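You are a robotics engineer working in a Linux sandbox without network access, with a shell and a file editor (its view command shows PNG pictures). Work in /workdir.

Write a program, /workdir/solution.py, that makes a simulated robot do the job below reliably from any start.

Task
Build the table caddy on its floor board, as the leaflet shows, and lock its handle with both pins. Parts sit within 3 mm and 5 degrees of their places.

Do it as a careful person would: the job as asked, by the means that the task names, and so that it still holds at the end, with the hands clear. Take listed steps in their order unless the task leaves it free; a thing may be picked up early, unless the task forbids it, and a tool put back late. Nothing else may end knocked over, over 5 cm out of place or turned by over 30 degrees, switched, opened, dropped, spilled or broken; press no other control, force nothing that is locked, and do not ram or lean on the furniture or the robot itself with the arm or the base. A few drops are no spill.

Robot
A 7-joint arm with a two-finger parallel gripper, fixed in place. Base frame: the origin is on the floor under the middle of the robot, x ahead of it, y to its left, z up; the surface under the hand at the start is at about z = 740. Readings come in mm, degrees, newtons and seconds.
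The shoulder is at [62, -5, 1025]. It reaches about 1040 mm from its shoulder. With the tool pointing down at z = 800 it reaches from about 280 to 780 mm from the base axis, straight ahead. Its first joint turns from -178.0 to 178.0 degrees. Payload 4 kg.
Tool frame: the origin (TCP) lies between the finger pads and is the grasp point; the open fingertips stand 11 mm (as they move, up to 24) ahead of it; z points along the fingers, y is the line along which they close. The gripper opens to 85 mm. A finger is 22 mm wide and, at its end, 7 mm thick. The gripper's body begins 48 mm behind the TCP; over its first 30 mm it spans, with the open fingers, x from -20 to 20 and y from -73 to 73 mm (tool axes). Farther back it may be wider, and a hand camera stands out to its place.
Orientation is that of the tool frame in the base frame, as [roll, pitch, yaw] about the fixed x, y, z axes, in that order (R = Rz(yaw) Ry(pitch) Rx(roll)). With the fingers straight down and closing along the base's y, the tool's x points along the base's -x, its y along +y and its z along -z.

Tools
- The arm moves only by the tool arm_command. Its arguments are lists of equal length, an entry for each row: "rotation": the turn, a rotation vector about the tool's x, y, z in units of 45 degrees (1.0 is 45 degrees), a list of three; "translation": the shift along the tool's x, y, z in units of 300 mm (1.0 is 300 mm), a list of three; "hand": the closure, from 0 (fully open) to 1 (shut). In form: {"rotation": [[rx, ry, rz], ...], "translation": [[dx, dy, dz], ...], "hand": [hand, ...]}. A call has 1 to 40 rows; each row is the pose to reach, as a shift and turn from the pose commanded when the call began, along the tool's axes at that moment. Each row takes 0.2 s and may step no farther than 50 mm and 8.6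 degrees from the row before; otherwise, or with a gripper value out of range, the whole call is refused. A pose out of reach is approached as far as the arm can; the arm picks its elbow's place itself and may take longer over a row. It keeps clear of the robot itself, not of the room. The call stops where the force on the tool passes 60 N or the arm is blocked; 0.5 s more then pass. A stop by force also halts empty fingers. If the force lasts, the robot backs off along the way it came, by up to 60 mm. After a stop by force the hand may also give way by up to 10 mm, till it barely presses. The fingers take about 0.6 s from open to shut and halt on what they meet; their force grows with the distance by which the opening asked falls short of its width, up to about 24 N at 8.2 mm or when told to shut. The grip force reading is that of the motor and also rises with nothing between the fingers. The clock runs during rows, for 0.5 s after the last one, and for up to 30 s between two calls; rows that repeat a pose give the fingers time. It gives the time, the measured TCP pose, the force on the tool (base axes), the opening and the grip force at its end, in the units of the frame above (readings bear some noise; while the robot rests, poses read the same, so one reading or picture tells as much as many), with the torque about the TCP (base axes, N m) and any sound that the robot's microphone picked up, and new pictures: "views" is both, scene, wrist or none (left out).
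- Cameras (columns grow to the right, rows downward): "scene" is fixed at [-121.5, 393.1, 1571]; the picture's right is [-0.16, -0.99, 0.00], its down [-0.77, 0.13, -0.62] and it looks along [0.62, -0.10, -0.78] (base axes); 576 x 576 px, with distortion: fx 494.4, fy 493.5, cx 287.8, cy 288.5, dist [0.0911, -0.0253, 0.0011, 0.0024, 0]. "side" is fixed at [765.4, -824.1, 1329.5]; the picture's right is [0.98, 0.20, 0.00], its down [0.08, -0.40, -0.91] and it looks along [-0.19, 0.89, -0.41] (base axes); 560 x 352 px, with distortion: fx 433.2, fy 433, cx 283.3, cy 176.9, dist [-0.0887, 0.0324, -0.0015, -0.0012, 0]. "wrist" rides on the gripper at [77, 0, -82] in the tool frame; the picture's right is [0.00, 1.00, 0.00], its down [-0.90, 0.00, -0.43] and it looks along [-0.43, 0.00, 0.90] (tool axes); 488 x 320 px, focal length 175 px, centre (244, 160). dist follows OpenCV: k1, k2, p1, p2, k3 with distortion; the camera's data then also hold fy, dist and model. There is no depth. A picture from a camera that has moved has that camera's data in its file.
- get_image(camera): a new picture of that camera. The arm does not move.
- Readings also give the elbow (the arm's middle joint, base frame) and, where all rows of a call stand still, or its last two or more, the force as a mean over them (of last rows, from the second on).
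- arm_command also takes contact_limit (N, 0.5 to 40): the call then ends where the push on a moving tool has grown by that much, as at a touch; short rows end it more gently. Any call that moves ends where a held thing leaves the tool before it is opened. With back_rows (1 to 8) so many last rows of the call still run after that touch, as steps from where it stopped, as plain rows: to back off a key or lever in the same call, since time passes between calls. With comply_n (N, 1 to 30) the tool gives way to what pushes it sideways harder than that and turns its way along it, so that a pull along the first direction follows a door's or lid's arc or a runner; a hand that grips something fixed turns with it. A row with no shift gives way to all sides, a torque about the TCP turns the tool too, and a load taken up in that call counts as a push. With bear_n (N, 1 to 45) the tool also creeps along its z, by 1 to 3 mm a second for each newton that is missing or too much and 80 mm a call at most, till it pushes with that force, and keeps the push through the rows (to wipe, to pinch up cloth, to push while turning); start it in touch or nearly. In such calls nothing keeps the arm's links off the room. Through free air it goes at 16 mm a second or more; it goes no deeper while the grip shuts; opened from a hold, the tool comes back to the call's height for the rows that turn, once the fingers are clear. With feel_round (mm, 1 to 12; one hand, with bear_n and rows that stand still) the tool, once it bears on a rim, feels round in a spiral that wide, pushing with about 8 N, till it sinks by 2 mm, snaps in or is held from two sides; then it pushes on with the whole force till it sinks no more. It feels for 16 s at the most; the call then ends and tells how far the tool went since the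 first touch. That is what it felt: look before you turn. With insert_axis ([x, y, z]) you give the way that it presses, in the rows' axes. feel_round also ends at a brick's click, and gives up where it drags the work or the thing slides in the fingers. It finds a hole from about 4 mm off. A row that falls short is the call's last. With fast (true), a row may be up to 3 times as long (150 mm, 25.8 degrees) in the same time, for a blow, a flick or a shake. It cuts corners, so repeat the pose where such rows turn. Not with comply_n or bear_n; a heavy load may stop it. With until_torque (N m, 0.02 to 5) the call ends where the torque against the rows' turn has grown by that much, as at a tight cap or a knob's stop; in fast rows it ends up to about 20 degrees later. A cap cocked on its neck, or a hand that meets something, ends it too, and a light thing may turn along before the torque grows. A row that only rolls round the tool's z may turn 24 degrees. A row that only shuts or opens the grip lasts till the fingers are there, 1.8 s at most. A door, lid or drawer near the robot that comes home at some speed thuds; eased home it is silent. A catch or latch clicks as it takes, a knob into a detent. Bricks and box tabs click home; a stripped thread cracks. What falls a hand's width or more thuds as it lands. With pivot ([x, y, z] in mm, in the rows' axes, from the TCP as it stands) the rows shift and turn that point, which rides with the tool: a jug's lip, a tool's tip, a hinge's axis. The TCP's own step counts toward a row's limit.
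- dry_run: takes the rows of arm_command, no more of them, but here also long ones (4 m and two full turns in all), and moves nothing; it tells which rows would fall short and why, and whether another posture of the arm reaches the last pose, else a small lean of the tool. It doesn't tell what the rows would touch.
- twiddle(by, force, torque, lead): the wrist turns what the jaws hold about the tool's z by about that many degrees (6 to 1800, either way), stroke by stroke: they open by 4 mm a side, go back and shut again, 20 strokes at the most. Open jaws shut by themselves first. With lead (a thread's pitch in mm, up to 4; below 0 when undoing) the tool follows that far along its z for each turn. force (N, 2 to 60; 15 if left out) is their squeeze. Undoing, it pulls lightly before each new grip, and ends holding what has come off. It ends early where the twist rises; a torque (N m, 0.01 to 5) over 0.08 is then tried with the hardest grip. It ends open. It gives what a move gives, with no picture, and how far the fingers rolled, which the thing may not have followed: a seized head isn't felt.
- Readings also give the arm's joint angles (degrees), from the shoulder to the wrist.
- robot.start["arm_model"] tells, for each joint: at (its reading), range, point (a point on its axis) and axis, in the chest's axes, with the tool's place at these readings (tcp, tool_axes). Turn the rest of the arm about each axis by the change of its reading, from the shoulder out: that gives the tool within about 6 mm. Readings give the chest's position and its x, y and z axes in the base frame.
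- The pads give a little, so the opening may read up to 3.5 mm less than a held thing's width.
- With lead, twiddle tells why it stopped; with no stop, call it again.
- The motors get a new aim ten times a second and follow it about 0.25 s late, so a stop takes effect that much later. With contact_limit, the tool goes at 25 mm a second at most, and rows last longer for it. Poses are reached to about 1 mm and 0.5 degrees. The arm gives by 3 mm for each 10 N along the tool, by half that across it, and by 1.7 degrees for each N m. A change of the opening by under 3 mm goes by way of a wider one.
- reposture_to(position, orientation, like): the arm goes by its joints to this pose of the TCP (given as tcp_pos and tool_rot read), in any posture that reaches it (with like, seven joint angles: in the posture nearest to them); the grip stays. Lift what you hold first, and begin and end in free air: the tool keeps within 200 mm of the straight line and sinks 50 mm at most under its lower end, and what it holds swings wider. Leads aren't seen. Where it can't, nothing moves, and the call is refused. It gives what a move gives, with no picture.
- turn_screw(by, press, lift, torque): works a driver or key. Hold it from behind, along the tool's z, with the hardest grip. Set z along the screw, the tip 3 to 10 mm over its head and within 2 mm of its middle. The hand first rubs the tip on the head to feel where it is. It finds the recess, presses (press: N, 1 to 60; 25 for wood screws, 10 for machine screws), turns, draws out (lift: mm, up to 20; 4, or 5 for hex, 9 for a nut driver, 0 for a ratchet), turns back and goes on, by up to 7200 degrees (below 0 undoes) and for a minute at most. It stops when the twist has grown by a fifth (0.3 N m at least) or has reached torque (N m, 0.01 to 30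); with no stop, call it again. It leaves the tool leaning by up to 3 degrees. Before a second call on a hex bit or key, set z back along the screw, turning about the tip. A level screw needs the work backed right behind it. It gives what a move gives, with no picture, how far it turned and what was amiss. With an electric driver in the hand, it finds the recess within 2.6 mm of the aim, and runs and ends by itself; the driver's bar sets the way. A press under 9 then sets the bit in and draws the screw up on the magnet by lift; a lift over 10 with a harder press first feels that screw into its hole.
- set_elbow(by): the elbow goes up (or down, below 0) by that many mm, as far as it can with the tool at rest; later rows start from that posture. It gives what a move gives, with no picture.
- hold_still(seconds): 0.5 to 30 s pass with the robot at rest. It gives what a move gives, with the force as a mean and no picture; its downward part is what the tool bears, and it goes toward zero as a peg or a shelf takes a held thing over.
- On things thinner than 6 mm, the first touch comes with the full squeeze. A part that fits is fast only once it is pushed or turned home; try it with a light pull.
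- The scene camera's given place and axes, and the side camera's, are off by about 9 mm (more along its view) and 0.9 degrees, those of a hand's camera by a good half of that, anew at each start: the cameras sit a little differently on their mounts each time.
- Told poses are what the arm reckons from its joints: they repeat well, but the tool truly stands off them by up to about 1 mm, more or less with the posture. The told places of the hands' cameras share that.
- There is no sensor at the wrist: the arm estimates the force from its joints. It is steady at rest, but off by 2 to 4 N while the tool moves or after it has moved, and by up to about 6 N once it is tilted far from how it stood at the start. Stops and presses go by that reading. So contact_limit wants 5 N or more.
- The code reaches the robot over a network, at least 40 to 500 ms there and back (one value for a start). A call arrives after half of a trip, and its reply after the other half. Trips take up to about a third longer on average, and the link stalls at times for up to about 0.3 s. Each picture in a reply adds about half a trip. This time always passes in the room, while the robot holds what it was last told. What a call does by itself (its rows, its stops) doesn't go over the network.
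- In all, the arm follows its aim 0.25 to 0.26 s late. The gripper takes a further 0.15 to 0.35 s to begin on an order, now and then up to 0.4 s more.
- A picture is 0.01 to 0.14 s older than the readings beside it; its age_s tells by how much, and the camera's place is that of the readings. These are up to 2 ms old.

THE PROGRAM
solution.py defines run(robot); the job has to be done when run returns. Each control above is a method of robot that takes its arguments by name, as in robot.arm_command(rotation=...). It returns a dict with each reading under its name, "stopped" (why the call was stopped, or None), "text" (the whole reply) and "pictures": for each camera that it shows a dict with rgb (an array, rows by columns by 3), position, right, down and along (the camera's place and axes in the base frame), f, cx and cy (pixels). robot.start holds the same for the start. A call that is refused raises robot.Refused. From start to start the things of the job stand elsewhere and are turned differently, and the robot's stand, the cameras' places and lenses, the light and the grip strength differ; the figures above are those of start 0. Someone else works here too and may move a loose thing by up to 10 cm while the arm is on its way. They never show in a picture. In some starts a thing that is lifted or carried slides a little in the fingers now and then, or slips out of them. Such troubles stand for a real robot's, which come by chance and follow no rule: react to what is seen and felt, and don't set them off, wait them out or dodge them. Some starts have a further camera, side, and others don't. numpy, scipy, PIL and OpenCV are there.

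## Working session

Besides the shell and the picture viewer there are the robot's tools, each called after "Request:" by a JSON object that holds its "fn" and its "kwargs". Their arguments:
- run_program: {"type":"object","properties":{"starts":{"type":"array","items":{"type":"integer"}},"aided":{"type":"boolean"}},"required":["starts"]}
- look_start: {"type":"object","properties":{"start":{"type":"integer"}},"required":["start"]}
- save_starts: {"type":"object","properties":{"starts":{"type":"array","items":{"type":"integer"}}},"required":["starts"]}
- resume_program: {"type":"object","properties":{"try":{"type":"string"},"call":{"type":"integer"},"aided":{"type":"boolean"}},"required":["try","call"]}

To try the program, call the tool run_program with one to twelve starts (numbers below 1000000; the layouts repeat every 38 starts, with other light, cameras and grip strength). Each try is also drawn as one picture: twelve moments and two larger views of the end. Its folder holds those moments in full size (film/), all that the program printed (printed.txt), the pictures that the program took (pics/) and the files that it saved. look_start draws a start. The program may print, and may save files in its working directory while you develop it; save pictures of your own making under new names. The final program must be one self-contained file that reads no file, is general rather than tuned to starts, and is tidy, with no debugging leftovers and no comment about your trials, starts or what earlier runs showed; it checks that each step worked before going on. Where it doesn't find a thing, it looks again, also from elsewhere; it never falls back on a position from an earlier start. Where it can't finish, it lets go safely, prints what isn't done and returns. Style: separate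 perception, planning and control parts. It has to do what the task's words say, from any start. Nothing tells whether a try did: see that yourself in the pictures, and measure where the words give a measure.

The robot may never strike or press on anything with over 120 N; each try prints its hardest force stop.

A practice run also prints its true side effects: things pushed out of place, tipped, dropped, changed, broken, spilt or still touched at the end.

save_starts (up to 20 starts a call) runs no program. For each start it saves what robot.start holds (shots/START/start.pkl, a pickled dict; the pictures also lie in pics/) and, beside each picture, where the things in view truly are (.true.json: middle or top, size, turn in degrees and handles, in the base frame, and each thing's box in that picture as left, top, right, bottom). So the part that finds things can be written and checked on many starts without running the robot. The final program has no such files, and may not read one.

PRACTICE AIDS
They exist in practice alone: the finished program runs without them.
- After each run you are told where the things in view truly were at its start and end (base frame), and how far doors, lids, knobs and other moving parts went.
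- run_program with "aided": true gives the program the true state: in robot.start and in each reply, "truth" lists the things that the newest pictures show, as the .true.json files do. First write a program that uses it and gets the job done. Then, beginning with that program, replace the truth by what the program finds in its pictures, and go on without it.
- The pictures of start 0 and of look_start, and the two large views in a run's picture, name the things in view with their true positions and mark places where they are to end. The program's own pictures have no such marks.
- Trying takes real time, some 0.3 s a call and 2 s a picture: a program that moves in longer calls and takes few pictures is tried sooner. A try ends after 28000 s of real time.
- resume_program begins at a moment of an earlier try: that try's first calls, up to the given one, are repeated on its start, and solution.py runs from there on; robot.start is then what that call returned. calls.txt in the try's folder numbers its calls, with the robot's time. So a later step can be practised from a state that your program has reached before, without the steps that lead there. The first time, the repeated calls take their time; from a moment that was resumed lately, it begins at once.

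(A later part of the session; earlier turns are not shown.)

```bash
cd /workdir && cat src/f_control.py
```

```text
# ======================================================================================
# Control
# ======================================================================================

class Trouble(Exception):
    """A step did not go as it should."""
    weight = 1      # toward giving up


class Moved(Trouble):
    """A thing is not where it was thought to be."""

    def __init__(self, body):
        super().__init__(f"the {body.name} is not where it was")
        self.body = body


class Misfit(Trouble):
    """A part does not go into its place."""
    weight = 5


class Stuck(Trouble):
    """The planner knows no way on."""
    weight = 6


class GiveUp(Exception):
    """The job cannot be finished."""


LOOKOUT_Z = 1060.0
RETRY_OFFSETS = [(0, 0), (0, 0), (0, 1.4), (0, -1.4), (1.3, 0), (-1.3, 0), (1.2, 1.4), (-1.2, -1.4), (1.2, -1.4),
                 (-1.2, 1.4), (0, 2.8), (0, -2.8), (2.6, 0), (-2.6, 0)]


class Arm:
    """The robot's arm and hand. Every move is given from the measured pose, so that errors don't add up."""

    def __init__(self, robot):
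        self.robot, self.closure, self.hand = robot, 0.0, Body("hand", None)
        self.note(robot.start)

    def note(self, reply):
        self.pose = pose(reply["tcp_pos"], Rotation.from_euler("xyz", reply["tool_rot"], degrees=True).as_matrix())
        self.hand.local = self.pose
        self.width = float(np.clip(reply["width"], 0, FULL_OPENING))
        self.joints, self.elbow = reply["joint angles"], np.array(reply["elbow"], float)
        self.stopped = reply.get("stopped")

    def call(self, control, **arguments):
        try:
            self.note(getattr(self.robot, control)(**arguments))
        except self.robot.Refused as refusal:
            raise Trouble(f"the robot refused a move: {refusal}") from refusal

    def follow(self, path, **options):
        """Goes through these tool poses, a row each. Returns False if the arm was stopped on the way."""
        path, origin = list(path), self.pose
        while path:
            rows = [inverse(origin) @ tool for tool in path[:40]]
            turns = [turn_vector(row[:3, :3]) for row in rows]
            count = next((i for i, vector in enumerate(turns) if np.linalg.norm(vector) > 165), len(rows))
            self.call("arm_command", rotation=[(vector / 45).tolist() for vector in turns[:count]],
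                      translation=[(row[:3, 3] / 300).tolist() for row in rows[:count]],
                      hand=[self.closure] * count, views="none", **options)
            if self.stopped:
                return False
            origin, path = path[count - 1], path[count:]
        return True

    def glide(self, goal, step=15.0, **options):
        """A straight move."""
        first, last = tool_coordinates(self.pose), tool_coordinates(goal)
        last[5] = first[5] + wrap(last[5] - first[5])
        return self.follow(smooth_path([first, last], step, 4.0), **options)

    def settle(self, goal, tries=2):
        """Takes up what friction in the joints has left of a move."""
        for _ in range(tries):
            distance, angle = gap(self.pose, goal)
            if distance > 0.35 or angle > 0.15:
                self.glide(goal)

    def set_opening(self, width):
        widths, closures = (0, 8.3, 17.3, 25.3, 41.9, 67.8, FULL_OPENING), (1, 0.9, 0.8, 0.7, 0.5, 0.2, 0)
        self.closure = float(np.interp(width, widths, closures))
        self.follow([self.pose] * 3)

    def rest(self):
        self.call("hold_still", seconds=0.5)

    def picture(self, camera):
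        return self.robot.get_image(camera=camera)["pictures"][camera]


class Worker:
    """The skills: looking, travelling, taking a part and putting it somewhere."""

    def __init__(self, robot):
        self.arm, self.reach = Arm(robot), Reach(robot.start)
        self.scene = Scene(robot.start, self.arm.hand)
        self.planner = Planner(self.scene, self.reach)
        self.held, self.grasp = None, None
        self.aim = np.eye(4)        # the tool pose at which the present move is to take or leave a part

    # ---- looking

    def view(self, name, picture):
        tool = self.arm.pose
        boxes = hand_boxes(round(self.arm.width)).grown(1.5).moved(tool)
        if name == "wrist":
            eye = np.array([picture["position"]], float)
            boxes = boxes.subset([boxes.subset(i).distance_to(eye)[0] > 8 for i in range(len(boxes.centre))])
        else:
            ends = (apply(tool, -self.reach.hand * Z), self.reach.shoulder)
            boxes = Boxes.join([boxes] + [Boxes.beam(end, self.arm.elbow, Z, 55, 55, 45) for end in ends])
        return self.scene.view(name, picture, boxes)

    def look(self, cameras=("wrist", "scene")):
        self.arm.rest()
        self.check_hold()
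        return [self.view(name, self.arm.picture(name)) for name in cameras]

    def lookout(self, spot, height, roll):
        """A tool pose over a spot, drawn in as far as the arm needs, with the last joint at about `roll`."""
        azimuth = self.reach.azimuth(spot)
        radius = max(np.linalg.norm(spot[:2] - self.reach.shoulder[:2]), 340)
        while True:
            tool = pose(self.reach.polar(radius, azimuth, height), turn(Z * (azimuth + roll)) @ POINTING_DOWN)
            if self.reach.judge(tool[None])[0][0] > 35 or radius < 340:
                return tool
            radius -= 15

    def look_from_above(self, spot, roll):
        hanging = apply(self.scene.in_hand(self.held), self.held.shape.corners)[:, 2].max() if self.held else 0
        self.travel(self.lookout(spot, LOOKOUT_Z + max(0, hanging - 70), roll))
        return self.look(self.scene.mounts)

    def seek(self, body, views=()):
        """Finds a thing that is not where it was thought to be, looking from further places if need be."""
        spot, side = body.middle(), np.sign(self.arm.joints[6])
        near_views = [view for view in views if view.name == "wrist"]
        for swing, roll in ((0, 60), (0, 150), (0, -60), (-22, -140), (22, -90), (-40, 0), (40, 90)):
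            try:
                fresh = self.look_from_above(apply(flat(0, 0, 0, swing), spot), roll * side)
            except Moved:
                raise
            except Trouble:
                continue
            if near_views and self.scene.locate(body, near_views + fresh, spot, 240 if swing == 0 else 520):
                if body.parent or body not in self.scene.parts.values() or self.held:
                    return
                close_views = self.views_around(body.middle())
                if not close_views or self.scene.find(body, close_views, body.middle(), 60):
                    return
                fresh += close_views
            near_views += [view for view in fresh if view.name == "wrist"]
        raise GiveUp(f"the {body.name} is nowhere to be seen")

    def views_around(self, spot):
        """Pictures of a spot from close by and from several sides."""
        views, side = [], np.sign(self.arm.joints[6])
        for roll in (120, 20, -80):
            for height in (150, 230):
                tool = self.lookout(spot, spot[2] + height, roll * side)
                if hand_boxes(round(self.arm.width)).moved(tool).clearance(self.planner.obstacles()) > 25:
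                    with contextlib.suppress(Trouble):
                        self.travel(tool)
                        views += self.look()
                        break
        return views

    def check_on(self, body, views, bar_shifted=False):
        """Makes sure that a thing at rest is where it is thought to be."""
        before = body.pose
        if not self.scene.follow_up(body, views, bar_shifted):
            raise Moved(body)
        distance, angle = gap(before, body.pose)
        if distance > 9 or angle > 5:
            raise Trouble(f"the {body.name} has shifted")

    def check_hold(self):
        """Notices a part that has left the fingers."""
        if self.held and not self.grasp.holds(self.arm.width):
            part, self.held = self.held, None
            part.put(part.pose)
            self.scene.placed.discard(part)
            self.arm.set_opening(self.grasp.width + 2 * FINGER_ROOMS[-1])
            self.arm.glide(self.arm.pose @ pose(-self.grasp.standoff * Z), step=10.0)
            raise Moved(part)

    # ---- moving

    def raise_elbow(self):
        """The arm lets its elbow drift aside, while the planner reckons with it up."""
        sag = self.reach.joints(self.arm.pose[None])[1][0, 2] - self.arm.elbow[2]
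        if sag > 20:
            self.arm.call("set_elbow", by=sag)
            self.check_hold()

    def travel(self, goal):
        """Takes the hand to a pose through free air."""
        for _ in range(3):
            path = self.planner.route(self.arm.pose, goal, round(self.arm.width), self.held, self.arm.joints[6])
            if path is None:
                self.feel_to(shifted(self.arm.pose, np.clip(LOOKOUT_Z - self.arm.pose[2, 3], 0, 40) * Z))
                continue
            arrived = self.arm.follow(path)
            self.check_hold()
            if not arrived:
                break
            self.raise_elbow()
            distance, angle = gap(self.arm.pose, goal)
            if distance < 8 and angle < 4:
                return
        raise Trouble("the arm did not get through")

    def ease_to(self, goal):
        """A slow, straight move."""
        self.arm.glide(goal, step=6.0)
        self.check_hold()

    def feel_to(self, goal, limit=8.0):
        """A straight move that ends at a touch. Returns how far it fell short."""
        self.arm.glide(goal, step=5.0, contact_limit=limit)
        self.check_hold()
        return gap(self.arm.pose, goal)[0]

    def carrying(self, frame):
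        """The tool pose that brings the held part to this pose."""
        return frame @ inverse(self.scene.in_hand(self.held))

    # ---- taking and putting

    def take(self, part, grasp):
        arm, scene, source = self.arm, self.scene, self.planner.source_of(part)
        self.aim = source.pose @ grasp.tool
        opening = self.planner.opening(self.aim, grasp, self.planner.obstacles(part))[0]
        arm.set_opening(opening)
        self.travel(self.aim @ pose(-grasp.standoff * Z))
        self.check_on(part, self.look())
        tool = part.pose @ grasp.tool
        arm.glide(tool @ pose((8 - grasp.standoff) * Z))
        if self.feel_to(tool @ pose(-8 * Z)) > 3 or self.feel_to(tool) > 3:
            arm.glide(tool @ pose(-grasp.standoff * Z))
            raise Moved(part)
        arm.settle(tool)
        miss = inverse(tool) @ arm.pose
        arm.set_opening(0)
        if not grasp.holds(arm.width):
            arm.set_opening(opening)
            arm.glide(tool @ pose(-grasp.standoff * Z))
            raise Moved(part)
        part.anchor = inverse(grasp.tool @ in_pad_plane(miss))
        scene.hang(part)
        self.held, self.grasp = part, grasp
        if source.run:
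            self.ease_to(shifted(arm.pose, -source.run * source.way_in))

    def measure_hold(self, station, views, refine=True):
        """Corrects where the held part sits in the fingers and makes sure that it can still get to its station.

        Returns whether it has slid.
        """
        part = self.held
        seen, slid = self.scene.follow_hold(part, views, refine)
        if not seen and part.shape is not PIN:
            raise Trouble(f"the {part.name} is not seen where it should be in the fingers")
        if slid > LEAST_SLIDE:
            self.grasp = Grasp(part.shape, inverse(part.anchor), self.grasp.width)
            if np.isinf(self.planner.costs(part, station, [self.grasp])[0]):
                raise Trouble(f"the {part.name} has slid too far in the fingers")
        return slid > LEAST_SLIDE

    def hovering(self, station):
        """The tool pose that holds the part before a station; higher over a socket, as far as the arm reaches."""
        extras = (35, 18, 0) if station.way_in[2] < -0.9 else (0,)
        tools = np.array([self.carrying(station.short_of(station.run + extra)) for extra in extras])
        return next((tool for tool, margin in zip(tools, self.reach.judge(tools)[0]) if margin > 8), tools[-1])

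    def hover(self, station):
        self.aim = self.carrying(station.pose)
        self.travel(self.hovering(station))

    def line_up(self, station):
        """Measures the held part and its station, and brings the part to just before the way in."""
        near = False
        for _ in range(6):
            views = self.look()
            slid = self.measure_hold(station, views, not (near and self.held.shape is PIN))   # its tip merges with a hole
            if station.parent:
                self.check_on(station.parent, views)
            near = not slid
            goal = self.carrying(station.short_of(station.depth + 5)) if near else self.hovering(station)
            distance, angle = gap(self.arm.pose, goal)
            self.ease_to(goal)
            if near and distance < 2 and angle < 0.8:
                return

    def push_in(self, station, offset):
        """Moves the held part along its way in till it meets something. Returns how far it is from its place."""
        stages = np.arange(station.depth + 1.5, 4, -9.0 if np.any(station.lean) else -16.5)
        for distance in np.append(stages, -6):
            goal = shifted(self.carrying(station.short_of(distance)), offset)
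            if self.feel_to(goal, 9.0) > 3 and distance > 0:
                break
            if distance > station.depth:
                self.arm.settle(goal)
        return (station.pose - self.held.pose)[:3, 3] @ station.way_in

    def put(self, station):
        """Lowers the held part into a station and lets go of it there."""
        part = self.held
        if self.grasp.rough:
            return self.lay_down(station)
        self.hover(station)
        for x, y in RETRY_OFFSETS:
            self.line_up(station)
            short = self.push_in(station, station.pose[:3, :3] @ (x, y, 0))
            if short < (5.0 if part.shape is PIN else 2.5):
                return self.let_go(station)
            if part.shape is PIN and abs(short - station.depth) < 8:    # it stands on the rim: that tells how low it hangs
                felt = shifted(part.pose, (short - station.depth + 0.4) * station.way_in)
                part.anchor = shifted(part.anchor, (inverse(self.arm.pose) @ felt - part.anchor)[:3, 3])
                self.scene.hang(part)
            self.ease_to(self.carrying(station.short_of(station.depth + 8)))
            self.ease_to(self.hovering(station))
        raise Misfit(f"the {part.name} does not go in")

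    def lay_down(self, station):
        """Lowers the held part over a free spot, however it hangs in the fingers, till it touches, and lets go."""
        self.hover(station)
        self.feel_to(shifted(self.carrying(station.pose), -25 * Z), 7.0)
        self.let_go(Station(self.held.pose))

    def enter_hole(self, station):
        """Brings the tip of the held bar into an end board. A miss shows as the light caddy gives way."""
        floor = station.parent
        for across, up in RETRY_OFFSETS[:6]:
            self.line_up(station)
            before, offset = floor.pose, floor.pose[:3, :3] @ (0, across, up)
            tools = [shifted(self.carrying(station.short_of(station.depth + way)), offset) for way in (1.5, -14, 8)]
            self.ease_to(tools[0])
            self.arm.settle(tools[0])
            entered = self.feel_to(tools[1], 7.0) < 3 and self.scene.follow_up(floor, self.look())
            if entered and gap(before, floor.pose)[0] < 3:
                return
            self.ease_to(tools[2])
        raise Misfit("the handle bar does not go into its hole")

    def slide(self, station):
        """Pushes the held bar on along its length to a station."""
        distance = (station.pose - self.held.pose)[:3, 3] @ station.way_in
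        for left in np.linspace(distance, 0, 2 + int(abs(distance) / 40))[1:]:
            self.feel_to(self.carrying(station.short_of(left)), 7.0)

    def rock(self, station, stroke):
        """The end boards lean with the bar that rubs in them: ever shorter strokes leave them upright round it."""
        strokes = [0] + [reach * (-1) ** i for i, reach in enumerate(np.arange(stroke, 1.5, -0.8))] + [0, 0]
        self.arm.follow(self.carrying(station.short_of(-way))
                        for way in np.interp(np.arange(0, len(strokes) - 1, 0.2), range(len(strokes)), strokes))
        self.check_hold()
        self.arm.settle(self.carrying(station.pose))

    def let_go(self, station):
        part, self.held = self.held, None
        tool = self.arm.pose
        part.put(station.pose, station.parent)
        self.scene.placed.add(part)
        self.arm.set_opening(self.planner.opening(tool, self.grasp, self.planner.obstacles(part))[0])
        self.arm.glide(tool @ pose(-self.grasp.standoff * Z), step=10.0)
        self.check_on(part, self.look(), bar_shifted=part.shape is BAR)
```

```bash
cd /workdir && cat src/g_job.py; cat x_debug.py; cat dev.py; cat t28.py; cat t15.py
```

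```text
# ======================================================================================
# The job
# ======================================================================================

STEPS = {END_BOARD: "both end boards", RAIL: "both side rails", DIVIDER: "the divider", BAR: "the handle bar",
         PIN: "both pins"}
BALANCED_X = SLOT_X - 3     # the middle of a bar that is balanced in one end board
MOST_SETBACKS = 30
MOST_MOVES = 60


class Job(Worker):
    """The leaflet's steps, in their order."""

    def __init__(self, robot):
        super().__init__(robot)
        self.first_views = [self.view(name, picture) for name, picture in robot.start["pictures"].items()]
        self.centrings = 0

    # ---- finding things

    def survey(self):
        """Finds everything on the table and corrects the cameras' places."""
        scene, arm = self.scene, self.arm
        camera = next(view for view in self.first_views if view.name == "scene").pose
        spot = apply(camera, Z * (TABLE_Z - camera[2, 3]) / camera[2, 2])
        spot = scene.floor_guesses(self.first_views, spot, 450)[0][:3, 3]
        arm.glide(shifted(arm.pose, max(0, LOOKOUT_Z - arm.pose[2, 3]) * Z), step=30)
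        self.straighten_arm()
        side = np.sign(arm.joints[6])
        for scale in (1.0, 1.0, 0.85, 1.15):
            views = []
            for swing, roll, inward in ((0, 150, 0.9), (-8, 70, 1), (8, -70, 1)):
                views += self.look_from_above(apply(flat(0, 0, 0, swing * side), spot) * inward * scale, roll * side)
            if scene.align_cameras(views, spot) and np.linalg.norm(scene.floor.middle() - spot) < 130:
                break
            spot, side = scene.floor.middle(), -side
        else:
            raise GiveUp("the floor board is nowhere to be seen")
        for body in (scene.kits["end kit"], scene.leaflet, scene.kits["rail kit"], scene.bar):
            if not scene.find(body, views, scene.floor.middle(), 520):
                body.put(scene.floor.pose)
                self.seek(body, views)
            scene.calibrate(views)
        for roll in (-140, -50, 45, 140):
            with contextlib.suppress(Trouble):
                self.travel(self.lookout(scene.floor.middle(), 900, roll * side))
                views += self.look(["wrist"])
        scene.calibrate(views)

    def straighten_arm(self):
        """Brings the arm into the elbow-up posture that the planner reckons with."""
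        joints = self.arm.joints
        if joints[1] < 0 or abs(joints[4]) > 45:
            azimuth = self.reach.azimuth(self.arm.pose[:3, 3])
            self.arm.call("reposture_to", position=self.arm.pose[:3, 3].tolist(), orientation=[180, 0, azimuth + 120],
                          like=[azimuth, 20, 0, 80, 0, 80, 120])

    # ---- what is done and what is not

    def sitter(self, shape, parent, local):
        """The part that sits in a seat, if any."""
        for part in self.scene.parts.values():
            if part.shape is shape and part.parent is parent:
                gaps = [gap(part.local @ twin, local) for twin in shape.twins]
                if any(distance < 3 and angle < 5 for distance, angle in gaps):
                    return part
        return None

    def open_seats(self, shape):
        return [seat for seat in self.scene.seats(shape) if not self.sitter(shape, *seat)]

    def spare(self, shape):
        seated = [self.sitter(shape, *seat) for seat in self.scene.seats(shape)]
        return [part for part in self.scene.parts.values() if part.shape is shape and part not in seated]

    def undone(self):
        return [shape for shape in STEPS if self.open_seats(shape)]

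    def off_centre(self, limit, most_tries):
        """Whether the handle bar is to be centred once more."""
        return abs(self.scene.bar.local[0, 3]) > limit and self.centrings < most_tries

    # ---- the steps

    def fetch(self, parts, goals):
        """Gets one of the parts into the hand, a loose one first. Returns the station that it is to be brought to."""
        parts = [self.held] if self.held else [part for part in parts if part.parent is None] or parts
        move = self.planner.next_move(parts, goals, self.grasp if self.held else None)
        if move is None:
            raise Stuck(f"no way to bring the {parts[0].name} to its place")
        if not self.held:
            self.take(*move[:2])
        return move[2]

    def fit_part(self, shape):
        """Puts an end board, a slat or a pin in from above. A pin leans away from the end board till it is past it."""
        goals = [[Station(local, parent, depth=SEAT_DEPTH[shape], lean=Y * 5 * np.sign(local[0, 3]) * (shape is PIN))]
                 for parent, local in self.open_seats(shape)]
        self.put(self.fetch(self.spare(shape), goals))

    def start_handle(self):
        """Pushes the bar through one end board till it is balanced there."""
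        floor, bar = self.scene.floor, self.scene.bar
        entries = [Station(flat(-side * BALANCED_X, 0, HOLE_Z), floor, side * X, depth=134) for side in (1, -1)]
        station = self.fetch([bar], [entries])
        if station.parent is not floor:
            return self.put(station)
        self.hover(station)
        self.enter_hole(station)
        self.slide(station)
        self.let_go(station)

    def push_handle(self):
        """Takes the bar that hangs in an end board and pushes it on: through the other one, or just to the middle."""
        floor, bar = self.scene.floor, self.scene.bar
        offset, begin = bar.local[0, 3], Station(bar.local, floor)
        target = np.sign(offset) * BALANCED_X if abs(offset) > BALANCED_X + 15 else 0.0
        level = min((flat(target, 0, HOLE_Z) @ twin for twin in BAR.twins), key=lambda seat: gap(seat, bar.local)[1])
        home = Station(level, floor, -np.sign(offset) * X, depth=36, run=abs(offset - target))
        grasp = self.planner.cheapest(bar, *self.planner.taking(bar), [home])[1]
        if grasp is None:
            raise Stuck("no way to push the handle bar through")
        self.take(bar, grasp)
        try:
            if abs(offset) > 25 and not target:
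                self.enter_hole(home)
            else:
                self.centrings += not target
                self.measure_hold(home, self.look())
        except Trouble:
            if self.held:
                self.ease_to(self.carrying(begin.pose))
                self.let_go(begin)
            raise
        self.slide(home)
        if not target:
            self.scene.follow_up(floor, self.look())
            self.rock(home, 9.0 if len(self.scene.family(bar)) == 1 else 2.5)
        self.let_go(home)
        if not target:
            self.check_on(bar, self.look_from_above(floor.middle(), 80 * np.sign(self.arm.joints[6])), bar_shifted=True)

    def next_step(self):
        """Does the next move that the leaflet asks for. Returns False if there is none."""
        bar, undone = self.scene.bar, self.undone()
        if not undone:
            return False
        if self.held and self.held.shape is not undone[0]:
            self.set_down()
        elif undone[0] is PIN and len(self.open_seats(PIN)) == 2 and not self.held and self.off_centre(1.3, 2):
            self.push_handle()
        elif undone[0] is not BAR:
            self.fit_part(undone[0])
        elif bar.parent is self.scene.floor:
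            self.push_handle()
        else:
            self.start_handle()
        return True

    def centre_handle(self):
        """Sets the pinned bar right if the pins have drawn it aside. Returns whether it was touched."""
        if self.off_centre(1.8, 4):
            with contextlib.suppress(Stuck):
                self.push_handle()
                return True
        return False

    def inspect(self):
        """Checks each part of the caddy from above, with the hand well clear."""
        floor, side = self.scene.floor, np.sign(self.arm.joints[6])
        views = self.look_from_above(floor.middle(), 80 * side) + self.look_from_above(floor.middle(), -80 * side)
        for part in self.scene.parts.values():
            if not self.scene.confirmed(views, [part]) or part.shape is END_BOARD:
                self.check_on(part, views, bar_shifted=True)

    def recover(self, trouble):
        """Finds again whatever has moved or is lost; after other trouble, checks on everything."""
        scene = self.scene
        lost = [body for body in (scene.floor, *scene.parts.values()) if body not in scene.things()]
        if isinstance(trouble, Moved):
            lost += [trouble.body] * (trouble.body not in lost)
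        elif self.held and (isinstance(trouble, Stuck) or self.grasp.rough):
            return self.get_rid_of_part()
        elif not lost:
            views = self.look_from_above(scene.floor.middle(), 60 * np.sign(self.arm.joints[6]))
            if self.held:
                scene.follow_hold(self.held, views)
                self.grasp = Grasp(self.held.shape, inverse(self.held.anchor), self.grasp.width)
            roots = {part.lineage()[-1] for part in scene.parts.values()} - {scene.hand} | {scene.floor}
            lost = [root for root in scene.things() if root in roots
                    and (not scene.follow_up(root, views, bar_shifted=True)
                         or isinstance(trouble, Stuck) and root in scene.parts.values())]
        for body in lost:
            self.seek(body)

    def build(self):
        trouble, setbacks = None, 0
        for _ in range(MOST_MOVES):
            try:
                if trouble:
                    self.recover(trouble)
                    trouble = None
                if not self.next_step():
                    self.inspect()
                    if not self.undone() and not self.centre_handle():
                        return
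            except Trouble as setback:
                trouble, setbacks = setback, setbacks + setback.weight
                if not isinstance(setback, Moved):
                    self.planner.failures.append(self.aim)
                if setbacks > MOST_SETBACKS:
                    break
        raise GiveUp(str(trouble or "the parts do not stay in their places"))

    def set_down(self):
        """Puts the held part into a holder or onto the table."""
        rest = self.planner.cheapest(self.held, [self.grasp], np.zeros(1), self.planner.rests(self.held))[2]
        if rest is None:
            raise Stuck(f"no place to set the {self.held.name} down")
        self.put(rest)

    def get_rid_of_part(self):
        """Lays the held part down as it hangs in the fingers."""
        places = self.planner.open_places(self.held, [self.held.pose[:3, :3]])
        station = self.planner.cheapest(self.held, [self.grasp], np.zeros(1), places)[2]
        spot, ground = self.planner.free_spots(self.held, 1)[0]
        self.lay_down(station or Station(resting_pose(self.held.shape, self.held.pose[:3, :3], ground + 20, spot)))

    def stand_down(self):
        """Puts down whatever is held and takes the hand away."""
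        for way in (self.set_down, self.get_rid_of_part):
            with contextlib.suppress(Trouble):
                if self.held:
                    way()
        with contextlib.suppress(Trouble):
            self.travel(self.lookout(self.arm.pose[:3, 3], LOOKOUT_Z, 0))


def run(robot):
    job = Job(robot)
    try:
        job.survey()
        job.build()
        print("The caddy is built and its handle is locked with both pins.")
    except (GiveUp, Trouble) as reason:
        job.stand_down()
        print(f"Stopped: {reason}. Not fitted: {', '.join(STEPS[shape] for shape in job.undone()) or 'nothing'}.")
import pickle, time, traceback, sys
np.set_printoptions(suppress=True,precision=2,linewidth=200)
_LOG=open('log.txt','w'); _D={'n':0,'truth':None,'t':0,'calls':0,'pics':0}
def _p(*a): print(f"[{_D['calls']:3d} {_D['t']:5.0f}]",*a,file=_LOG,flush=True)
def _p6(T): return np.r_[T[:3,3],turn_vector(T[:3,:3])]
class _Robot:
    def __init__(s,r): s.r=r; s.start=r.start; s.Refused=r.Refused
    def __getattr__(s,k):
        f=getattr(s.r,k)
        def g(**kw):
            rep=f(**kw); _D['calls']+=1; _D['t']=rep.get('time',_D['t']) or _D['t']
            if rep.get('truth'): _D['truth']=rep['truth']
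            if k!='get_image':
                _D['last']=rep
                snd=[l for l in rep['text'].splitlines() if 'sound' in l.lower() or 'heard' in l.lower()]
                if rep.get('stopped') or snd or k=='set_elbow' or (k=='arm_command' and 'contact_limit' in kw): _p('   ',k,len(kw.get('hand',[])),np.array(rep['tcp_pos']),'F',np.array(rep['force']),'w',rep['width'],(rep.get('stopped') or '')[:45],np.array(rep['joint angles']) if k=='set_elbow' else '',snd or '')
            return rep
        return g
_NAMES={END_BOARD:'end board',RAIL:'side rail',DIVIDER:'short divider',BAR:'handle bar',PIN:'locking pin',FLOOR:'caddy floor'}
def _err(b):
    c=[t for t in _D['truth'] or [] if t['name']==_NAMES.get(b.shape)]
    if not c: return ''
    t=min(c,key=lambda t:np.linalg.norm(t['centre']-b.middle())); return f"err {np.round(b.middle()-t['centre'],1)} tilt {t['tilt']}"
def _overlay(views,bodies,scene,tag):
    ims=[]
    for v in views[:3]:
        S=EdgeSamples(v,bodies,solids_of(scene.things())); s=2 if v.name=='wrist' else 4
        im=cv2.resize(v.rgb,None,fx=s,fy=s,interpolation=cv2.INTER_CUBIC)
        if S.count:
            off,con=S.measure(1.5)
            for p,o,c in zip(S.pixels,off,con):
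                q=(p+0.5)*s-0.5; cv2.circle(im,(int(q[0]*16),int(q[1]*16)),12,(0,255,0) if abs(o)<0.7 and c>0.04 else (255,0,255),-1,cv2.LINE_AA,4)
        if v.name!='wrist':
            c=np.clip(v.project(bodies[-1].middle())[0],80,v.size-80).astype(int); im=im[(c[1]-80)*s:(c[1]+80)*s,(c[0]-70)*s:(c[0]+70)*s]
        ims.append(cv2.copyMakeBorder(im,0,max(0,640-im.shape[0]),0,0,0)[:640])
    cv2.imwrite(f"o{_D['calls']:03d}_{tag}.jpg",np.hstack(ims)[...,::-1],[1,88])
def _state(scene):
    B=[scene.hand,scene.grip,scene.floor,scene.leaflet,*scene.kits.values(),*scene.parts.values()]
    return dict(bodies={b.name:(b.local.copy(),b.parent.name if b.parent else None,b in scene.placed) for b in B},anchors={b.name:b.anchor for b in B},mounts={n:m.local.copy() for n,m in scene.mounts.items()},usual=scene.usual)
def _dump(scene,views,tag,extra):
    vs=[dict(name=v.name,png=cv2.imencode('.png',v.rgb)[1],told=v.told,focal=v.focal,centre=v.centre,dist=v.distortion,boxes=(v.robot_boxes.centre,v.robot_boxes.half,v.robot_boxes.axes)) for v in views]
    pickle.dump(dict(state=_state(scene),views=vs,truth=_D['truth'],extra=extra),open(f"d{_D['calls']:03d}_{tag}.pkl",'wb'))
def _wrap(cls,name,pre=None,post=None):
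    f=getattr(cls,name)
    def g(self,*a,**k):
        x=pre(self,*a,**k) if pre else None
        r=f(self,*a,**k)
        if post: post(self,x,r,*a,**k)
        return r
    setattr(cls,name,g)
def _sup(s,views,bodies): return ' '.join(f'{v.name[:2]}{a:.2f}/{n}' for v in views[:3] for a,n in [s.support([v],bodies)])
def _pre_up(s,b,views,*a,**k): _dump(s,views,'up',b.name); return b.pose
def _post_up(s,x,r,b,views,*a,**k):
    _p('follow_up',b.name,r,'moved',_p6(inverse(x)@b.pose),f'barx {s.bar.local[0,3]:.1f}' if s.bar.parent is s.floor else '',_sup(s,views,[b]),_err(b)); _overlay(views,s.family(b.lineage()[-1])[:-1]+[s.family(b.lineage()[-1])[-1]],s,'up')
def _pre_hold(s,b,views,*a,**k): _dump(s,views,'hold',b.name)
def _post_hold(s,x,r,b,views,*a,**k): _p('hold',b.name,r[0],f'{r[1]:.1f}','slid',_p6(s.in_hand(b)@inverse(_D['anchor'])),_sup(s,views,[b]),_err(b)); _overlay(views,[b],s,'hold')
_wrap(Scene,'follow_up',_pre_up,_post_up); _wrap(Scene,'follow_hold',_pre_hold,_post_hold)
_wrap(Scene,'find',lambda s,b,views,*a,**k:_dump(s,views,'find',(b.name,a)) if _D['calls']>40 else None,lambda s,x,r,b,views,*a,**k:_p('find',b.name,r,_p6(b.pose),f'{s.support(views,[b])[0]:.2f}',_err(b)))
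def _desc(s,g,part): return f'{"ROUGH "*g.rough}w{g.width:.0f} tip{np.round(apply(g.tool,Z*fingertip(g.width)))} tilt{np.degrees(np.arccos(min(1,-(part@g.tool)[2,2]))):.0f}'
_wrap(Worker,'take',lambda s,part,g:_p('TAKE',part.name,_desc(s,g,part.pose)),lambda s,x,r,*a:(_D.update(anchor=s.held.anchor),_p('  taken w',s.arm.width,np.array(s.arm.joints))))
_wrap(Worker,'put',lambda s,st:_p('PUT',st.parent and st.parent.name,_p6(st.local),_desc(s,s.grasp,st.pose)))
_wrap(Worker,'enter_hole',lambda s,st:_p('ENTER',_p6(st.local),_desc(s,s.grasp,st.pose)))
_wrap(Worker,'seek',lambda s,b,*a:_p('SEEK',b.name,b.middle()))
_wrap(Worker,'views_around',lambda s,b:_p('EXAMINE',b))
_wrap(Worker,'lay_down',lambda s,st:_p('LAY',_p6(st.pose)))
_wrap(Job,'inspect',lambda s:_p('INSPECT'),lambda s,x,r:_p('  ',{n:np.round(_p6(p.local),1).tolist() for n,p in s.scene.parts.items()}))
_wrap(Worker,'push_in',None,lambda s,x,r,st,*a:_p('  pushed: short',round(r,1),'off',_p6(inverse(st.pose)@s.held.pose),np.array(s.arm.joints)))
_ti=Trouble.__init__
def _tinit(s,*a): Exception.__init__(s,*a); _p('TROUBLE',*a); _D.setdefault('tr',[]).append(f"{_D['calls']}:{a[0][4:40]}")
Trouble.__init__=_tinit
_run=run
def run(robot):
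    t=time.process_time()
    try: _run(_Robot(robot))
    except Exception: _p(traceback.format_exc()); print(traceback.format_exc()[-300:])
    _p('cpu',time.process_time()-t); print('troubles:',len(_D.get('tr',[])),list(dict.fromkeys(_D.get('tr',[])))[:4],'t',_D['t'])
import glob,pickle,sys,time
exec(''.join(open(f).read() for f in sorted(glob.glob('/workdir/src/[a-z]_*.py'))))
from tl import start,truth
from sheet import sheet
np.set_printoptions(suppress=True,precision=2,linewidth=170)
CAM_IN_TOOL=None
def tool_of(r): return pose(r['tcp_pos'],Rotation.from_euler('xyz',r['tool_rot'],degrees=True).as_matrix())
def overlay(view,bodies,everything=None,s=3,crop=None,meas=False):
    im=cv2.resize(view.rgb,None,fx=s,fy=s,interpolation=cv2.INTER_CUBIC)
    S=EdgeSamples(view,bodies,solids_of(everything or bodies))
    if S.count:
        off,con=S.measure(1.5)
        for p,o,c in zip(S.pixels,off,con):
            q=(p+0.5)*s-0.5
            cv2.circle(im,(int(round(q[0]*16)),int(round(q[1]*16))),10,(0,255,0) if abs(o)<0.6 and c>0.04 else (255,0,255),-1,cv2.LINE_AA,4)
        if crop=='auto':
            lo=np.maximum(S.pixels.min(0)-12,0).astype(int); hi=(S.pixels.max(0)+12).astype(int); crop=(lo[0],lo[1],hi[0],hi[1])
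    if crop is not None and crop!='auto': im=im[crop[1]*s:crop[3]*s,crop[0]*s:crop[2]*s]
    return im
def p6(T): return np.r_[T[:3,3],turn_vector(T[:3,:3])]
def true_bodies(i):
    t=truth(i); B={}
    f=t['caddy floor'][0]; B['floor']=Body('floor',FLOOR,flat(*f['centre'][:2],756,f['yaw']))
    e=t['end board']; d=t['short divider'][0]; mid=np.mean([x['centre'] for x in e],0); 
    for yaw in (d['yaw'],d['yaw']+180):
        K=flat(*d['centre'][:2],749,yaw)@flat(30,85,0)
        if np.linalg.norm(apply(K,(-27.5,45,0))[:2]-mid[:2])<30: B['end kit']=Body('end kit',END_KIT,K)
    r=t['side rail']; mid=np.mean([x['centre'] for x in r],0); yaw=wrap(2*(r[0]['yaw']-90+45))/2-45
    B['rail kit']=Body('rail kit',RAIL_KIT,flat(*mid[:2],749,yaw)@flat(-44,0,0))
    for n,(sh,k,loc) in PARTS.items(): B[n]=Body(n,sh,loc.copy(),B[k])
    if 'handle bar' in t:
        b=t['handle bar'][0]; B['bar']=Body('bar',BAR,flat(*b['centre'],b['yaw']))
    return B

def load(path):
    """returns scene, views, dump"""
    d=pickle.load(open(path,'rb')); st=d['state']
    hand=Body('hand',None); sc=Scene({'pictures':st['mounts']},hand); sc.usual={k:tuple(v) for k,v in st['usual'].items()}
    B={b.name:b for b in [sc.hand,sc.grip,sc.floor,sc.leaflet,*sc.kits.values(),*sc.parts.values()]}
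    for n,(loc,par,pl) in st['bodies'].items():
        B[n].local=loc.copy(); B[n].parent=B[par] if par else None
        if pl: sc.placed.add(B[n])
        B[n].anchor=st.get('anchors',{}).get(n,B[n].local)
    for n,m in st['mounts'].items(): sc.mounts[n].local=m.copy()
    views=[]
    for v in d['views']:
        T=v['told']
        pic=dict(rgb=cv2.imdecode(v['png'],1),right=T[:3,0],down=T[:3,1],along=T[:3,2],position=T[:3,3],f=v['focal'][0],fy=v['focal'][1],cx=v['centre'][0]+0.5,cy=v['centre'][1]+0.5,dist=v['dist'])
        views.append(View(v['name'],pic,sc.mounts[v['name']],Boxes(*v['boxes'])))
    sc.B=B
    for v in views:
        if len(sc.usual[v.name])==2: sc.usual[v.name]+=(usual_colour(v)[2],)
    return sc,views,d
def rectify(view,frame,z,xr,yr,s=6):
    xs=np.arange(xr[0],xr[1],1/s); ys=np.arange(yr[1],yr[0],-1/s)
    g=np.stack(np.meshgrid(xs,ys),-1); P=apply(frame,np.dstack([g,np.full(g.shape[:2],z)]))
    px=view.project(P)[0].astype(np.float32)
    return cv2.remap(view.rgb,px,None,cv2.INTER_CUBIC)
from dev import *
f=sys.argv[1]; sc,views,d=load(f); name,(centre,radius)=d['extra'][0],d['extra'][1][:2]; b=sc.B[name]
t=time.time(); r=sc.find(b,views,centre,radius); print(r,p6(b.pose),time.time()-t)
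tr=[t for t in d['truth'] if t['name']=={END_BOARD:'end board',RAIL:'side rail',DIVIDER:'short divider',BAR:'handle bar',PIN:'locking pin'}[b.shape]]; print(tr)
c=np.array(eval(sys.argv[2]),float) if len(sys.argv)>2 else b.middle()
ims=[]
for v in views[-8:]:
    u=v.project(c)[0]
    if not v.shows(u): continue
    dist=np.linalg.norm(v.pose[:3,3]-c); half=int(max(22,(60 if b.shape is PIN else 140)*v.focal[0]/dist)); s=max(1,int(round(230/half)))
    im=overlay(v,[b],sc.things(),s) if r else cv2.resize(v.rgb,None,fx=s,fy=s,interpolation=cv2.INTER_CUBIC)
    im=cv2.copyMakeBorder(im,half*s,half*s,half*s,half*s,0); u=(u*s).astype(int)
    ims.append(cv2.resize(im[u[1]:u[1]+2*half*s,u[0]:u[0]+2*half*s],(460,460)))
ims=ims[:6]; ims+=[ims[0]*0]*(-len(ims)%3)
cv2.imwrite('v/a.jpg',np.vstack([np.hstack(ims[i:i+3]) for i in range(0,len(ims),3)])[...,::-1],[1,90])
from dev import *
def mk(run,call,tag='up'):
    sc,views,d=load(f'runs/{run}/d{call:03d}_{tag}.pkl')
    i=int(run.split('start')[1])%38
    pl=Planner(sc,Reach(start(i))); return sc,views,d,pl
if __name__=='__main__':
  for run,call in (('010_start2',242),('010_start3',187)):
    sc,views,d,pl=mk(run,call)
    print(run,'floor',p6(sc.floor.pose),'bar',p6(sc.bar.pose),'leaflet',p6(sc.leaflet.pose))
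    bar,floor=sc.bar,sc.floor
    g,c=pl.taking(bar); print('take feasible',np.isfinite(c).sum(),'of',len(g))
    entries = [Station(flat(side * (3 - SLOT_X), 0, HOLE_Z), floor, side * X, depth=134) for side in (1, -1)]
    for e in entries:
        for t in e.twins(BAR):
            cc=pl.costs(bar,t,g); print('  entry',p6(t.pose),np.isfinite(cc).sum(),np.isfinite(cc+c).sum())
    print('rests',len(pl.rests(bar)),pl.free_spots(bar,3))
```

```bash
cd /workdir && cat lg.sh; grep -n "ENTER" runs/018_start147/log.txt | head; ./lg.sh 018_start147 195 252 | cut -c1-220
```

```text
#!/bin/bash
# lg.sh run [from] [to]
awk -v a=${2:-0} -v b=${3:-99999} '{n=substr($0,2,index($0,"]")-2); split(n,x," "); if (substr($0,1,1)!="[" || (x[1]>=a && x[1]<=b)) print}' runs/$1/log.txt | grep -v "arm_command.*w [0-9.]* *$" | grep -v set_elbow | sed 's/  */ /g; s/\[ /[/g; s/stopped in row//; s/: the force on the tool.*/ touch/' | awk '!s[$0]++' | cut -c1-160
89:[203   347] ENTER [ 92.   0. 145.   0.   0. 180.] w16 tip[-38.   0.  -7.] tilt0
[201 337] taken w 16.1 [34.4 48.2 -22.7 88.5 21.3 47.7 64.4]
[203 347] ENTER [92. 0. 145. 0. 0. 180.] w16 tip[-38. 0. -7.] tilt0
[206 348] hold handle bar True 7.0 slid [-1.64 -0.27 1.08 0.1 2.03 -0.03] wr0.95/87 sc1.00/35 
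[206 348] follow_up floor board True moved [-1.48 -0.71 0.06 -0.01 0.06 0.06] wr0.00/0 sc0.89/64 
[210 351] hold handle bar True 0.3 slid [-1.39 -0.28 1.05 0.09 2.06 -0.04] wr0.94/88 sc1.00/40 
[210 351] follow_up floor board True moved [-0.49 -0.12 -0.04 0.02 -0. 0. ] wr0.00/0 sc0.89/64 
[214 355] hold handle bar True 0.6 slid [-1.4 -0.2 0.85 0.08 2.19 -0.05] wr0.95/86 sc0.99/37 
[214 355] follow_up floor board True moved [-0.12 0.19 0.16 0.01 -0.01 0.01] wr0.00/0 sc0.91/66 
[222 364] follow_up floor board True moved [1.2 -0.44 0.13 0.01 -0.04 0.07] wr0.00/0 sc0.90/68 
[230 378] follow_up handle bar False moved [0. 0. 0. 0. 0. 0.] barx 92.0 wr0.44/118 sc0.42/41 
[230 378] TROUBLE the handle bar is not where it was
[230 378] SEEK handle bar [602.24 377.14 901.05]
[240 389] follow_up handle bar False moved [0. 0. 0. 0. 0. 0.] barx 92.0 wr0.62/111 sc0.44/65 wr0.47/88 
[240 389] follow_up floor board False moved [0. 0. 0. 0. 0. 0.] barx 92.0 wr0.45/39 sc0.50/70 wr0.62/55 
[240 389] find floor board True [524.47 521.5 755.51 -0.04 -0. 118.73] 0.76 
[240 389] follow_up handle bar False moved [0. 0. 0. 0. 0. 0.] barx 92.0 wr0.39/28 sc0.23/20 wr0.00/0 
[246 404] follow_up handle bar False moved [0. 0. 0. 0. 0. 0.] barx 92.0 wr0.39/28 wr0.00/0 sc0.26/28 
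[246 404] follow_up floor board True moved [7.24 -0.04 -0.16 0.08 -0.2 0.08] barx 51.0 wr0.87/40 wr1.00/48 sc0.92/61 
[246 404] find handle bar False [496.93 572.29 901.71 0.59 0.85 -60.22] 0.37 
[251 421] find handle bar True [854.68 598.63 749.37 0.65 0.91 -106.4 ] 0.96 
[251 421] EXAMINE [854.68 598.63 749.37]
```

```bash
cd /workdir && for r in runs/018_start* runs/017_start*; do echo == $r; grep -E "ENTER|follow_up (floor|handle)|TAKE handle|TROUBLE" $r/log.txt | awk '/TAKE handle/{f=1} f' | cut -c1-150 | grep -vE "moved \[ *-?0\.[0-9]* +-?0\.[0-9]* " | head -14; done
```

```text
== runs/018_start119
== runs/018_start120
[186   318] TAKE handle bar w16 tip[-56.   0.  -7.] tilt1
[199   348] ENTER [ 92.   0. 145.   0.   0. 180.] w16 tip[-56.   0.  -7.] tilt0
[223   378] TAKE handle bar w16 tip[ 38.   0. -10.] tilt0
[235   400] ENTER [  0.   0. 145.   0.   0. 180.] w16 tip[ 38.   0. -10.] tilt0
[254   420] follow_up floor board True moved [-1.17  0.1   0.04  0.03 -0.09 -0.02]  wr0.58/12 sc0.94/125 
== runs/018_start121
[185   303] TAKE handle bar w16 tip[56.  0. -7.] tilt3
[190   312] follow_up handle bar True moved [ 0.52  1.02  0.17 -0.31  0.03 -0.01]  wr1.00/112 sc0.98/63 
[198   331] ENTER [ 92.   0. 145.   0.   0.   0.] w16 tip[56.  0. -7.] tilt0
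[221   357] follow_up handle bar True moved [ 4.88  0.23  0.24 -0.29  0.03 -0.55] barx 96.5 wr0.93/105 sc0.88/51 
[221   357] TAKE handle bar w16 tip[-56.   0. -10.] tilt0
[230   371] ENTER [  0.   0. 145.   0.   0.   0.] w16 tip[-56.   0. -10.] tilt0
[338   525] follow_up handle bar True moved [ 1.15 -0.88 -0.38  0.08  0.   -0.02] barx -0.0 wr0.92/31 sc0.98/57 
== runs/018_start122
[190   346] TAKE handle bar w16 tip[59.  0. -5.] tilt15
[203   376] ENTER [ 92.   0. 145.   0.   0.   0.] w16 tip[59.  0. -5.] tilt15
[227   407] follow_up handle bar True moved [ 1.96 -0.34 -0.58  0.13 -0.12  0.2 ] barx 93.6 wr0.98/95 sc0.98/94 
[227   407] TAKE handle bar w16 tip[-38.   0. -10.] tilt0
[238   426] ENTER [  0.   0. 145.   0.   0.   0.] w16 tip[-38.   0. -10.] tilt0
[271   475] TAKE handle bar w16 tip[-22.   0. -10.] tilt0
== runs/018_start130
[402   716] TAKE handle bar w16 tip[-56.   0.  -7.] tilt2
[415   749] ENTER [ 92.   0. 145.   0.   0. 180.] w16 tip[-56.   0.  -7.] tilt0
[439   786] follow_up handle bar True moved [-2.25 -0.13 -0.79 -0.33 -0.16 -1.05] barx 94.0 wr0.98/109 sc0.95/97 
[439   786] TAKE handle bar w16 tip[ 38.   0. -10.] tilt0
[450   808] ENTER [  0.   0. 145.   0.   0. 180.] w16 tip[ 38.   0. -10.] tilt0
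[557  1002] TAKE handle bar w16 tip[-22.   0. -10.] tilt0
== runs/018_start143
[189   354] TAKE handle bar w16 tip[56.  0. -7.] tilt3
[202   384] ENTER [-92.   0. 145.   0.   0. 180.] w16 tip[56.  0. -7.] tilt0
[217   400] follow_up floor board True moved [ 0.99 -1.01 -0.08 -0.05  0.04 -0.21]  wr1.00/17 sc0.97/73 
[226   417] follow_up handle bar True moved [ 3.69  0.33 -0.69  0.03 -0.16  0.1 ] barx -95.1 wr0.98/109 sc0.95/87 
[226   417] TAKE handle bar w16 tip[-38.   0. -10.] tilt0
[237   436] ENTER [  0.   0. 145.   0.   0. 180.] w16 tip[-38.   0. -10.] tilt0
[252   454] follow_up floor board True moved [ 1.25  0.26 -0.4   0.03  0.03 -0.09]  wr0.00/0 sc0.96/73 
== runs/018_start147
[189   315] TAKE handle bar w16 tip[-38.   0.  -7.] tilt1
[203   347] ENTER [ 92.   0. 145.   0.   0. 180.] w16 tip[-38.   0.  -7.] tilt0
[206   348] follow_up floor board True moved [-1.48 -0.71  0.06 -0.01  0.06  0.06]  wr0.00/0 sc0.89/64 
[222   364] follow_up floor board True moved [ 1.2  -0.44  0.13  0.01 -0.04  0.07]  wr0.00/0 sc0.90/68 
[230   378] TROUBLE the handle bar is not where it was
[246   404] follow_up floor board True moved [ 7.24 -0.04 -0.16  0.08 -0.2   0.08] barx 51.0 wr0.87/40 wr1.00/48 sc0.92/61 
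[263   440] TROUBLE no way to bring the handle bar to its place
[290   500] TROUBLE no way to bring the handle bar to its place
[317   560] TROUBLE no way to bring the handle bar to its place
[344   619] TROUBLE no way to bring the handle bar to its place
[371   680] TROUBLE no way to bring the handle bar to its place
== runs/018_start151
[185   345] TAKE handle bar w16 tip[56.  0. -7.] tilt0
[198   376] ENTER [ 92.   0. 145.   0.   0.   0.] w16 tip[56.  0. -7.] tilt0
[222   409] follow_up handle bar True moved [ 5.86  0.05 -1.41 -0.64 -0.03 -0.68] barx 98.7 wr0.93/104 sc0.98/114 
[222   409] TAKE handle bar w16 tip[-56.   0. -10.] tilt1
[233   428] ENTER [  0.   0. 145.   0.   0.   0.] w16 tip[-56.   0. -10.] tilt0
[266   480] TAKE handle bar w16 tip[-22.   0. -10.] tilt0
== runs/017_start102
[189   296] TAKE handle bar w16 tip[-19.   5.   0.] tilt15
[195   309] follow_up handle bar True moved [ 0.79 -1.12  0.87 -0.17  0.06  0.22]  wr0.97/177 sc0.91/66 
[204   333] ENTER [-92.   0. 145.   0.   0.   0.] w16 tip[-19.   5.   0.] tilt90
[207   334] follow_up floor board True moved [ 1.15 -0.18  0.27  0.01 -0.06 -0.07]  wr1.00/9 sc1.00/42 
[232   362] follow_up handle bar True moved [-5.33 -0.2   0.93  1.05 -0.25 -0.41] barx -96.4 wr0.80/107 sc0.95/99 
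[232   362] TAKE handle bar w16 tip[ 56.   0. -10.] tilt1
[246   390] ENTER [  0.   0. 145.   0.   0.   0.] w16 tip[ 56.   0. -10.] tilt0
== runs/017_start105
[186   293] TAKE handle bar w16 tip[56.  0. -7.] tilt2
[199   319] ENTER [ 92.   0. 145.   0.   0.   0.] w16 tip[56.  0. -7.] tilt0
[222   344] follow_up handle bar True moved [ 7.29  0.08 -0.66  0.31 -0.02  0.03] barx 99.1 wr0.98/108 sc0.93/80 
[222   344] TAKE handle bar w16 tip[-56.   0. -10.] tilt0
[233   360] ENTER [  0.   0. 145.   0.   0.   0.] w16 tip[-56.   0. -10.] tilt0
[248   374] follow_up floor board True moved [-3.68  0.37  0.4  -0.01  0.03  0.15]  wr0.33/27 sc0.93/67 
[252   377] follow_up floor board True moved [ 3.58 -0.5  -0.24  0.   -0.04 -0.1 ]  wr0.00/0 sc0.97/68 
[256   382] follow_up floor board True moved [ 1.18 -0.28  0.17  0.01  0.18  0.13]  wr0.68/11 sc0.97/68 
[260   387] follow_up floor board True moved [-1.47  0.25 -0.68 -0.   -0.07 -0.08]  wr0.78/9 sc0.97/67 
[264   391] TROUBLE the floor board is not where it was
[270   398] TROUBLE the handle bar is not where it was
[286   420] follow_up handle bar True moved [-5.4   0.64  0.53 -0.25 -4.39  0.13] barx 95.0 wr0.57/107 wr0.74/117 sc0.79/80 
[286   420] TAKE handle bar w16 tip[-56.   0. -10.] tilt4
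[291   427] follow_up handle bar True moved [-2.77  0.31  0.56  0.38  0.58 -0.29] barx 92.5 wr0.81/97 sc0.77/76 
== runs/017_start92
[185   308] TAKE handle bar w16 tip[56.  0. -7.] tilt2
[198   334] ENTER [ 92.   0. 145.   0.   0.   0.] w16 tip[56.  0. -7.] tilt0
[221   362] TAKE handle bar w16 tip[-38.   0. -10.] tilt0
[232   379] ENTER [  0.   0. 145.   0.   0.   0.] w16 tip[-38.   0. -10.] tilt0
[247   393] TROUBLE the floor board is not where it was
[253   400] TROUBLE the handle bar is not where it was
[263   411] follow_up handle bar True moved [-7.67  0.08 -0.19 -0.01 -4.57  0.84] barx 86.1 wr0.85/91 sc0.67/93 wr0.80/112 
[263   411] TAKE handle bar w16 tip[-38.   0. -10.] tilt5
[268   424] follow_up handle bar True moved [-1.59 -0.02  0.29 -0.04  1.58  0.26] barx 85.2 wr0.87/90 sc0.62/87 
[274   434] ENTER [  0.   0. 145.   0.   0.   0.] w16 tip[-38.   0. -10.] tilt0
[277   435] TROUBLE the floor board is not where it was
[283   443] follow_up handle bar True moved [-2.08 -0.36 -1.15  0.13  0.89  0.76] barx 83.0 wr0.89/94 sc0.80/87 
[293   453] TAKE handle bar w16 tip[-22.   0. -10.] tilt4
[304   472] ENTER [  0.   0. 145.   0.   0.   0.] w16 tip[-22.   0. -10.] tilt0
```

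```bash
cd /workdir && awk '{n=substr($0,2,3)+0; if (n>=214 && n<=230) print}' runs/018_start147/log.txt | cut -c1-200; echo; awk '{n=substr($0,2,3)+0; if (n>=209 && n<=223) print}' runs/018_start151/log.txt | cut -c1-200; sed -n 215,232p runs/018_start147/calls.txt | cut -c1-200; ls runs/018_start147/*.jpg | tail -30 | head -20
```

```text
[214   355] hold handle bar True 0.6 slid [-1.4  -0.2   0.85  0.08  2.19 -0.05] wr0.95/86 sc0.99/37 
[214   355] follow_up floor board True moved [-0.12  0.19  0.16  0.01 -0.01  0.01]  wr0.00/0 sc0.91/66 
[219   362]     arm_command 6 [677.8 237.8 919.3] F [ 0.6 -0.6  2.3] w 16.1   
[222   364] follow_up floor board True moved [ 1.2  -0.44  0.13  0.01 -0.04  0.07]  wr0.00/0 sc0.90/68 
[223   367]     arm_command 10 [658.6 272.2 918.6] F [ 2.4 -1.3  2. ] w 16.1   
[224   370]     arm_command 10 [639.9 307.3 918.7] F [ 1.7 -3.7  2.4] w 16.1   
[225   372]     arm_command 10 [622.1 341.  918.5] F [ 2.5 -5.   2.8] w 16.1   
[230   378] follow_up handle bar False moved [0. 0. 0. 0. 0. 0.] barx 92.0 wr0.44/118 sc0.42/41 
[230   378] TROUBLE the handle bar is not where it was
[230   378] SEEK handle bar [602.24 377.14 901.05]

[210   391]     arm_command 6 [340.4 194.  918.4] F [-0.6 -0.5 -1. ] w 15.9   
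[213   392] follow_up floor board True moved [ 0.2   0.17  0.22 -0.03 -0.05  0.01]  wr1.00/14 sc0.95/96 
[214   396]     arm_command 9 [356.5 219.4 919.2] F [-0.3  0.  -1.8] w 15.9   
[215   398]     arm_command 9 [372.8 244.8 918.6] F [ 0.1  0.5 -1.5] w 15.9   
[216   401]     arm_command 9 [388.9 270.7 918.7] F [-1.5  0.4 -0.1] w 15.9   
[217   403]     arm_command 8 [403.9 296.5 918.8] F [-0.6  0.2 -1.8] w 15.9   
[222   409] follow_up handle bar True moved [ 5.86  0.05 -1.41 -0.64 -0.03 -0.68] barx 98.7 wr0.93/104 sc0.98/114 
[222   409] TAKE handle bar w16 tip[-56.   0. -10.] tilt1
215 356.9 s arm_command
216 358.1 s arm_command
217 359.3 s arm_command
218 360.6 s arm_command
219 362.4 s arm_command
220 363.6 s hold_still
221 363.7 s get_image
222 364.0 s get_image
223 366.9 s arm_command
224 369.6 s arm_command
225 372.2 s arm_command
226 374.9 s arm_command
227 377.0 s arm_command
228 378.1 s hold_still
229 378.2 s get_image
230 378.5 s get_image
231 382.5 s arm_command
232 383.7 s hold_still
runs/018_start147/o141_hold.jpg
runs/018_start147/o141_up.jpg
runs/018_start147/o145_hold.jpg
runs/018_start147/o145_up.jpg
runs/018_start147/o157_up.jpg
runs/018_start147/o162_up.jpg
runs/018_start147/o173_hold.jpg
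runs/018_start147/o173_up.jpg
runs/018_start147/o177_hold.jpg
runs/018_start147/o177_up.jpg
runs/018_start147/o189_up.jpg
runs/018_start147/o194_up.jpg
runs/018_start147/o206_hold.jpg
runs/018_start147/o206_up.jpg
runs/018_start147/o210_hold.jpg
runs/018_start147/o210_up.jpg
runs/018_start147/o214_hold.jpg
runs/018_start147/o214_up.jpg
runs/018_start147/o222_up.jpg
runs/018_start147/o230_up.jpg
```

```bash
cd /workdir && python -c "
import cv2,numpy as np
a=[cv2.imread(f'runs/018_start147/{n}.jpg') for n in ('o214_hold','o222_up','o230_up')]
cv2.imwrite('v/a.jpg',cv2.resize(np.vstack(a),None,fx=0.8,fy=0.8,interpolation=cv2.INTER_AREA),[1,88])"
```

```text
(no output)
```

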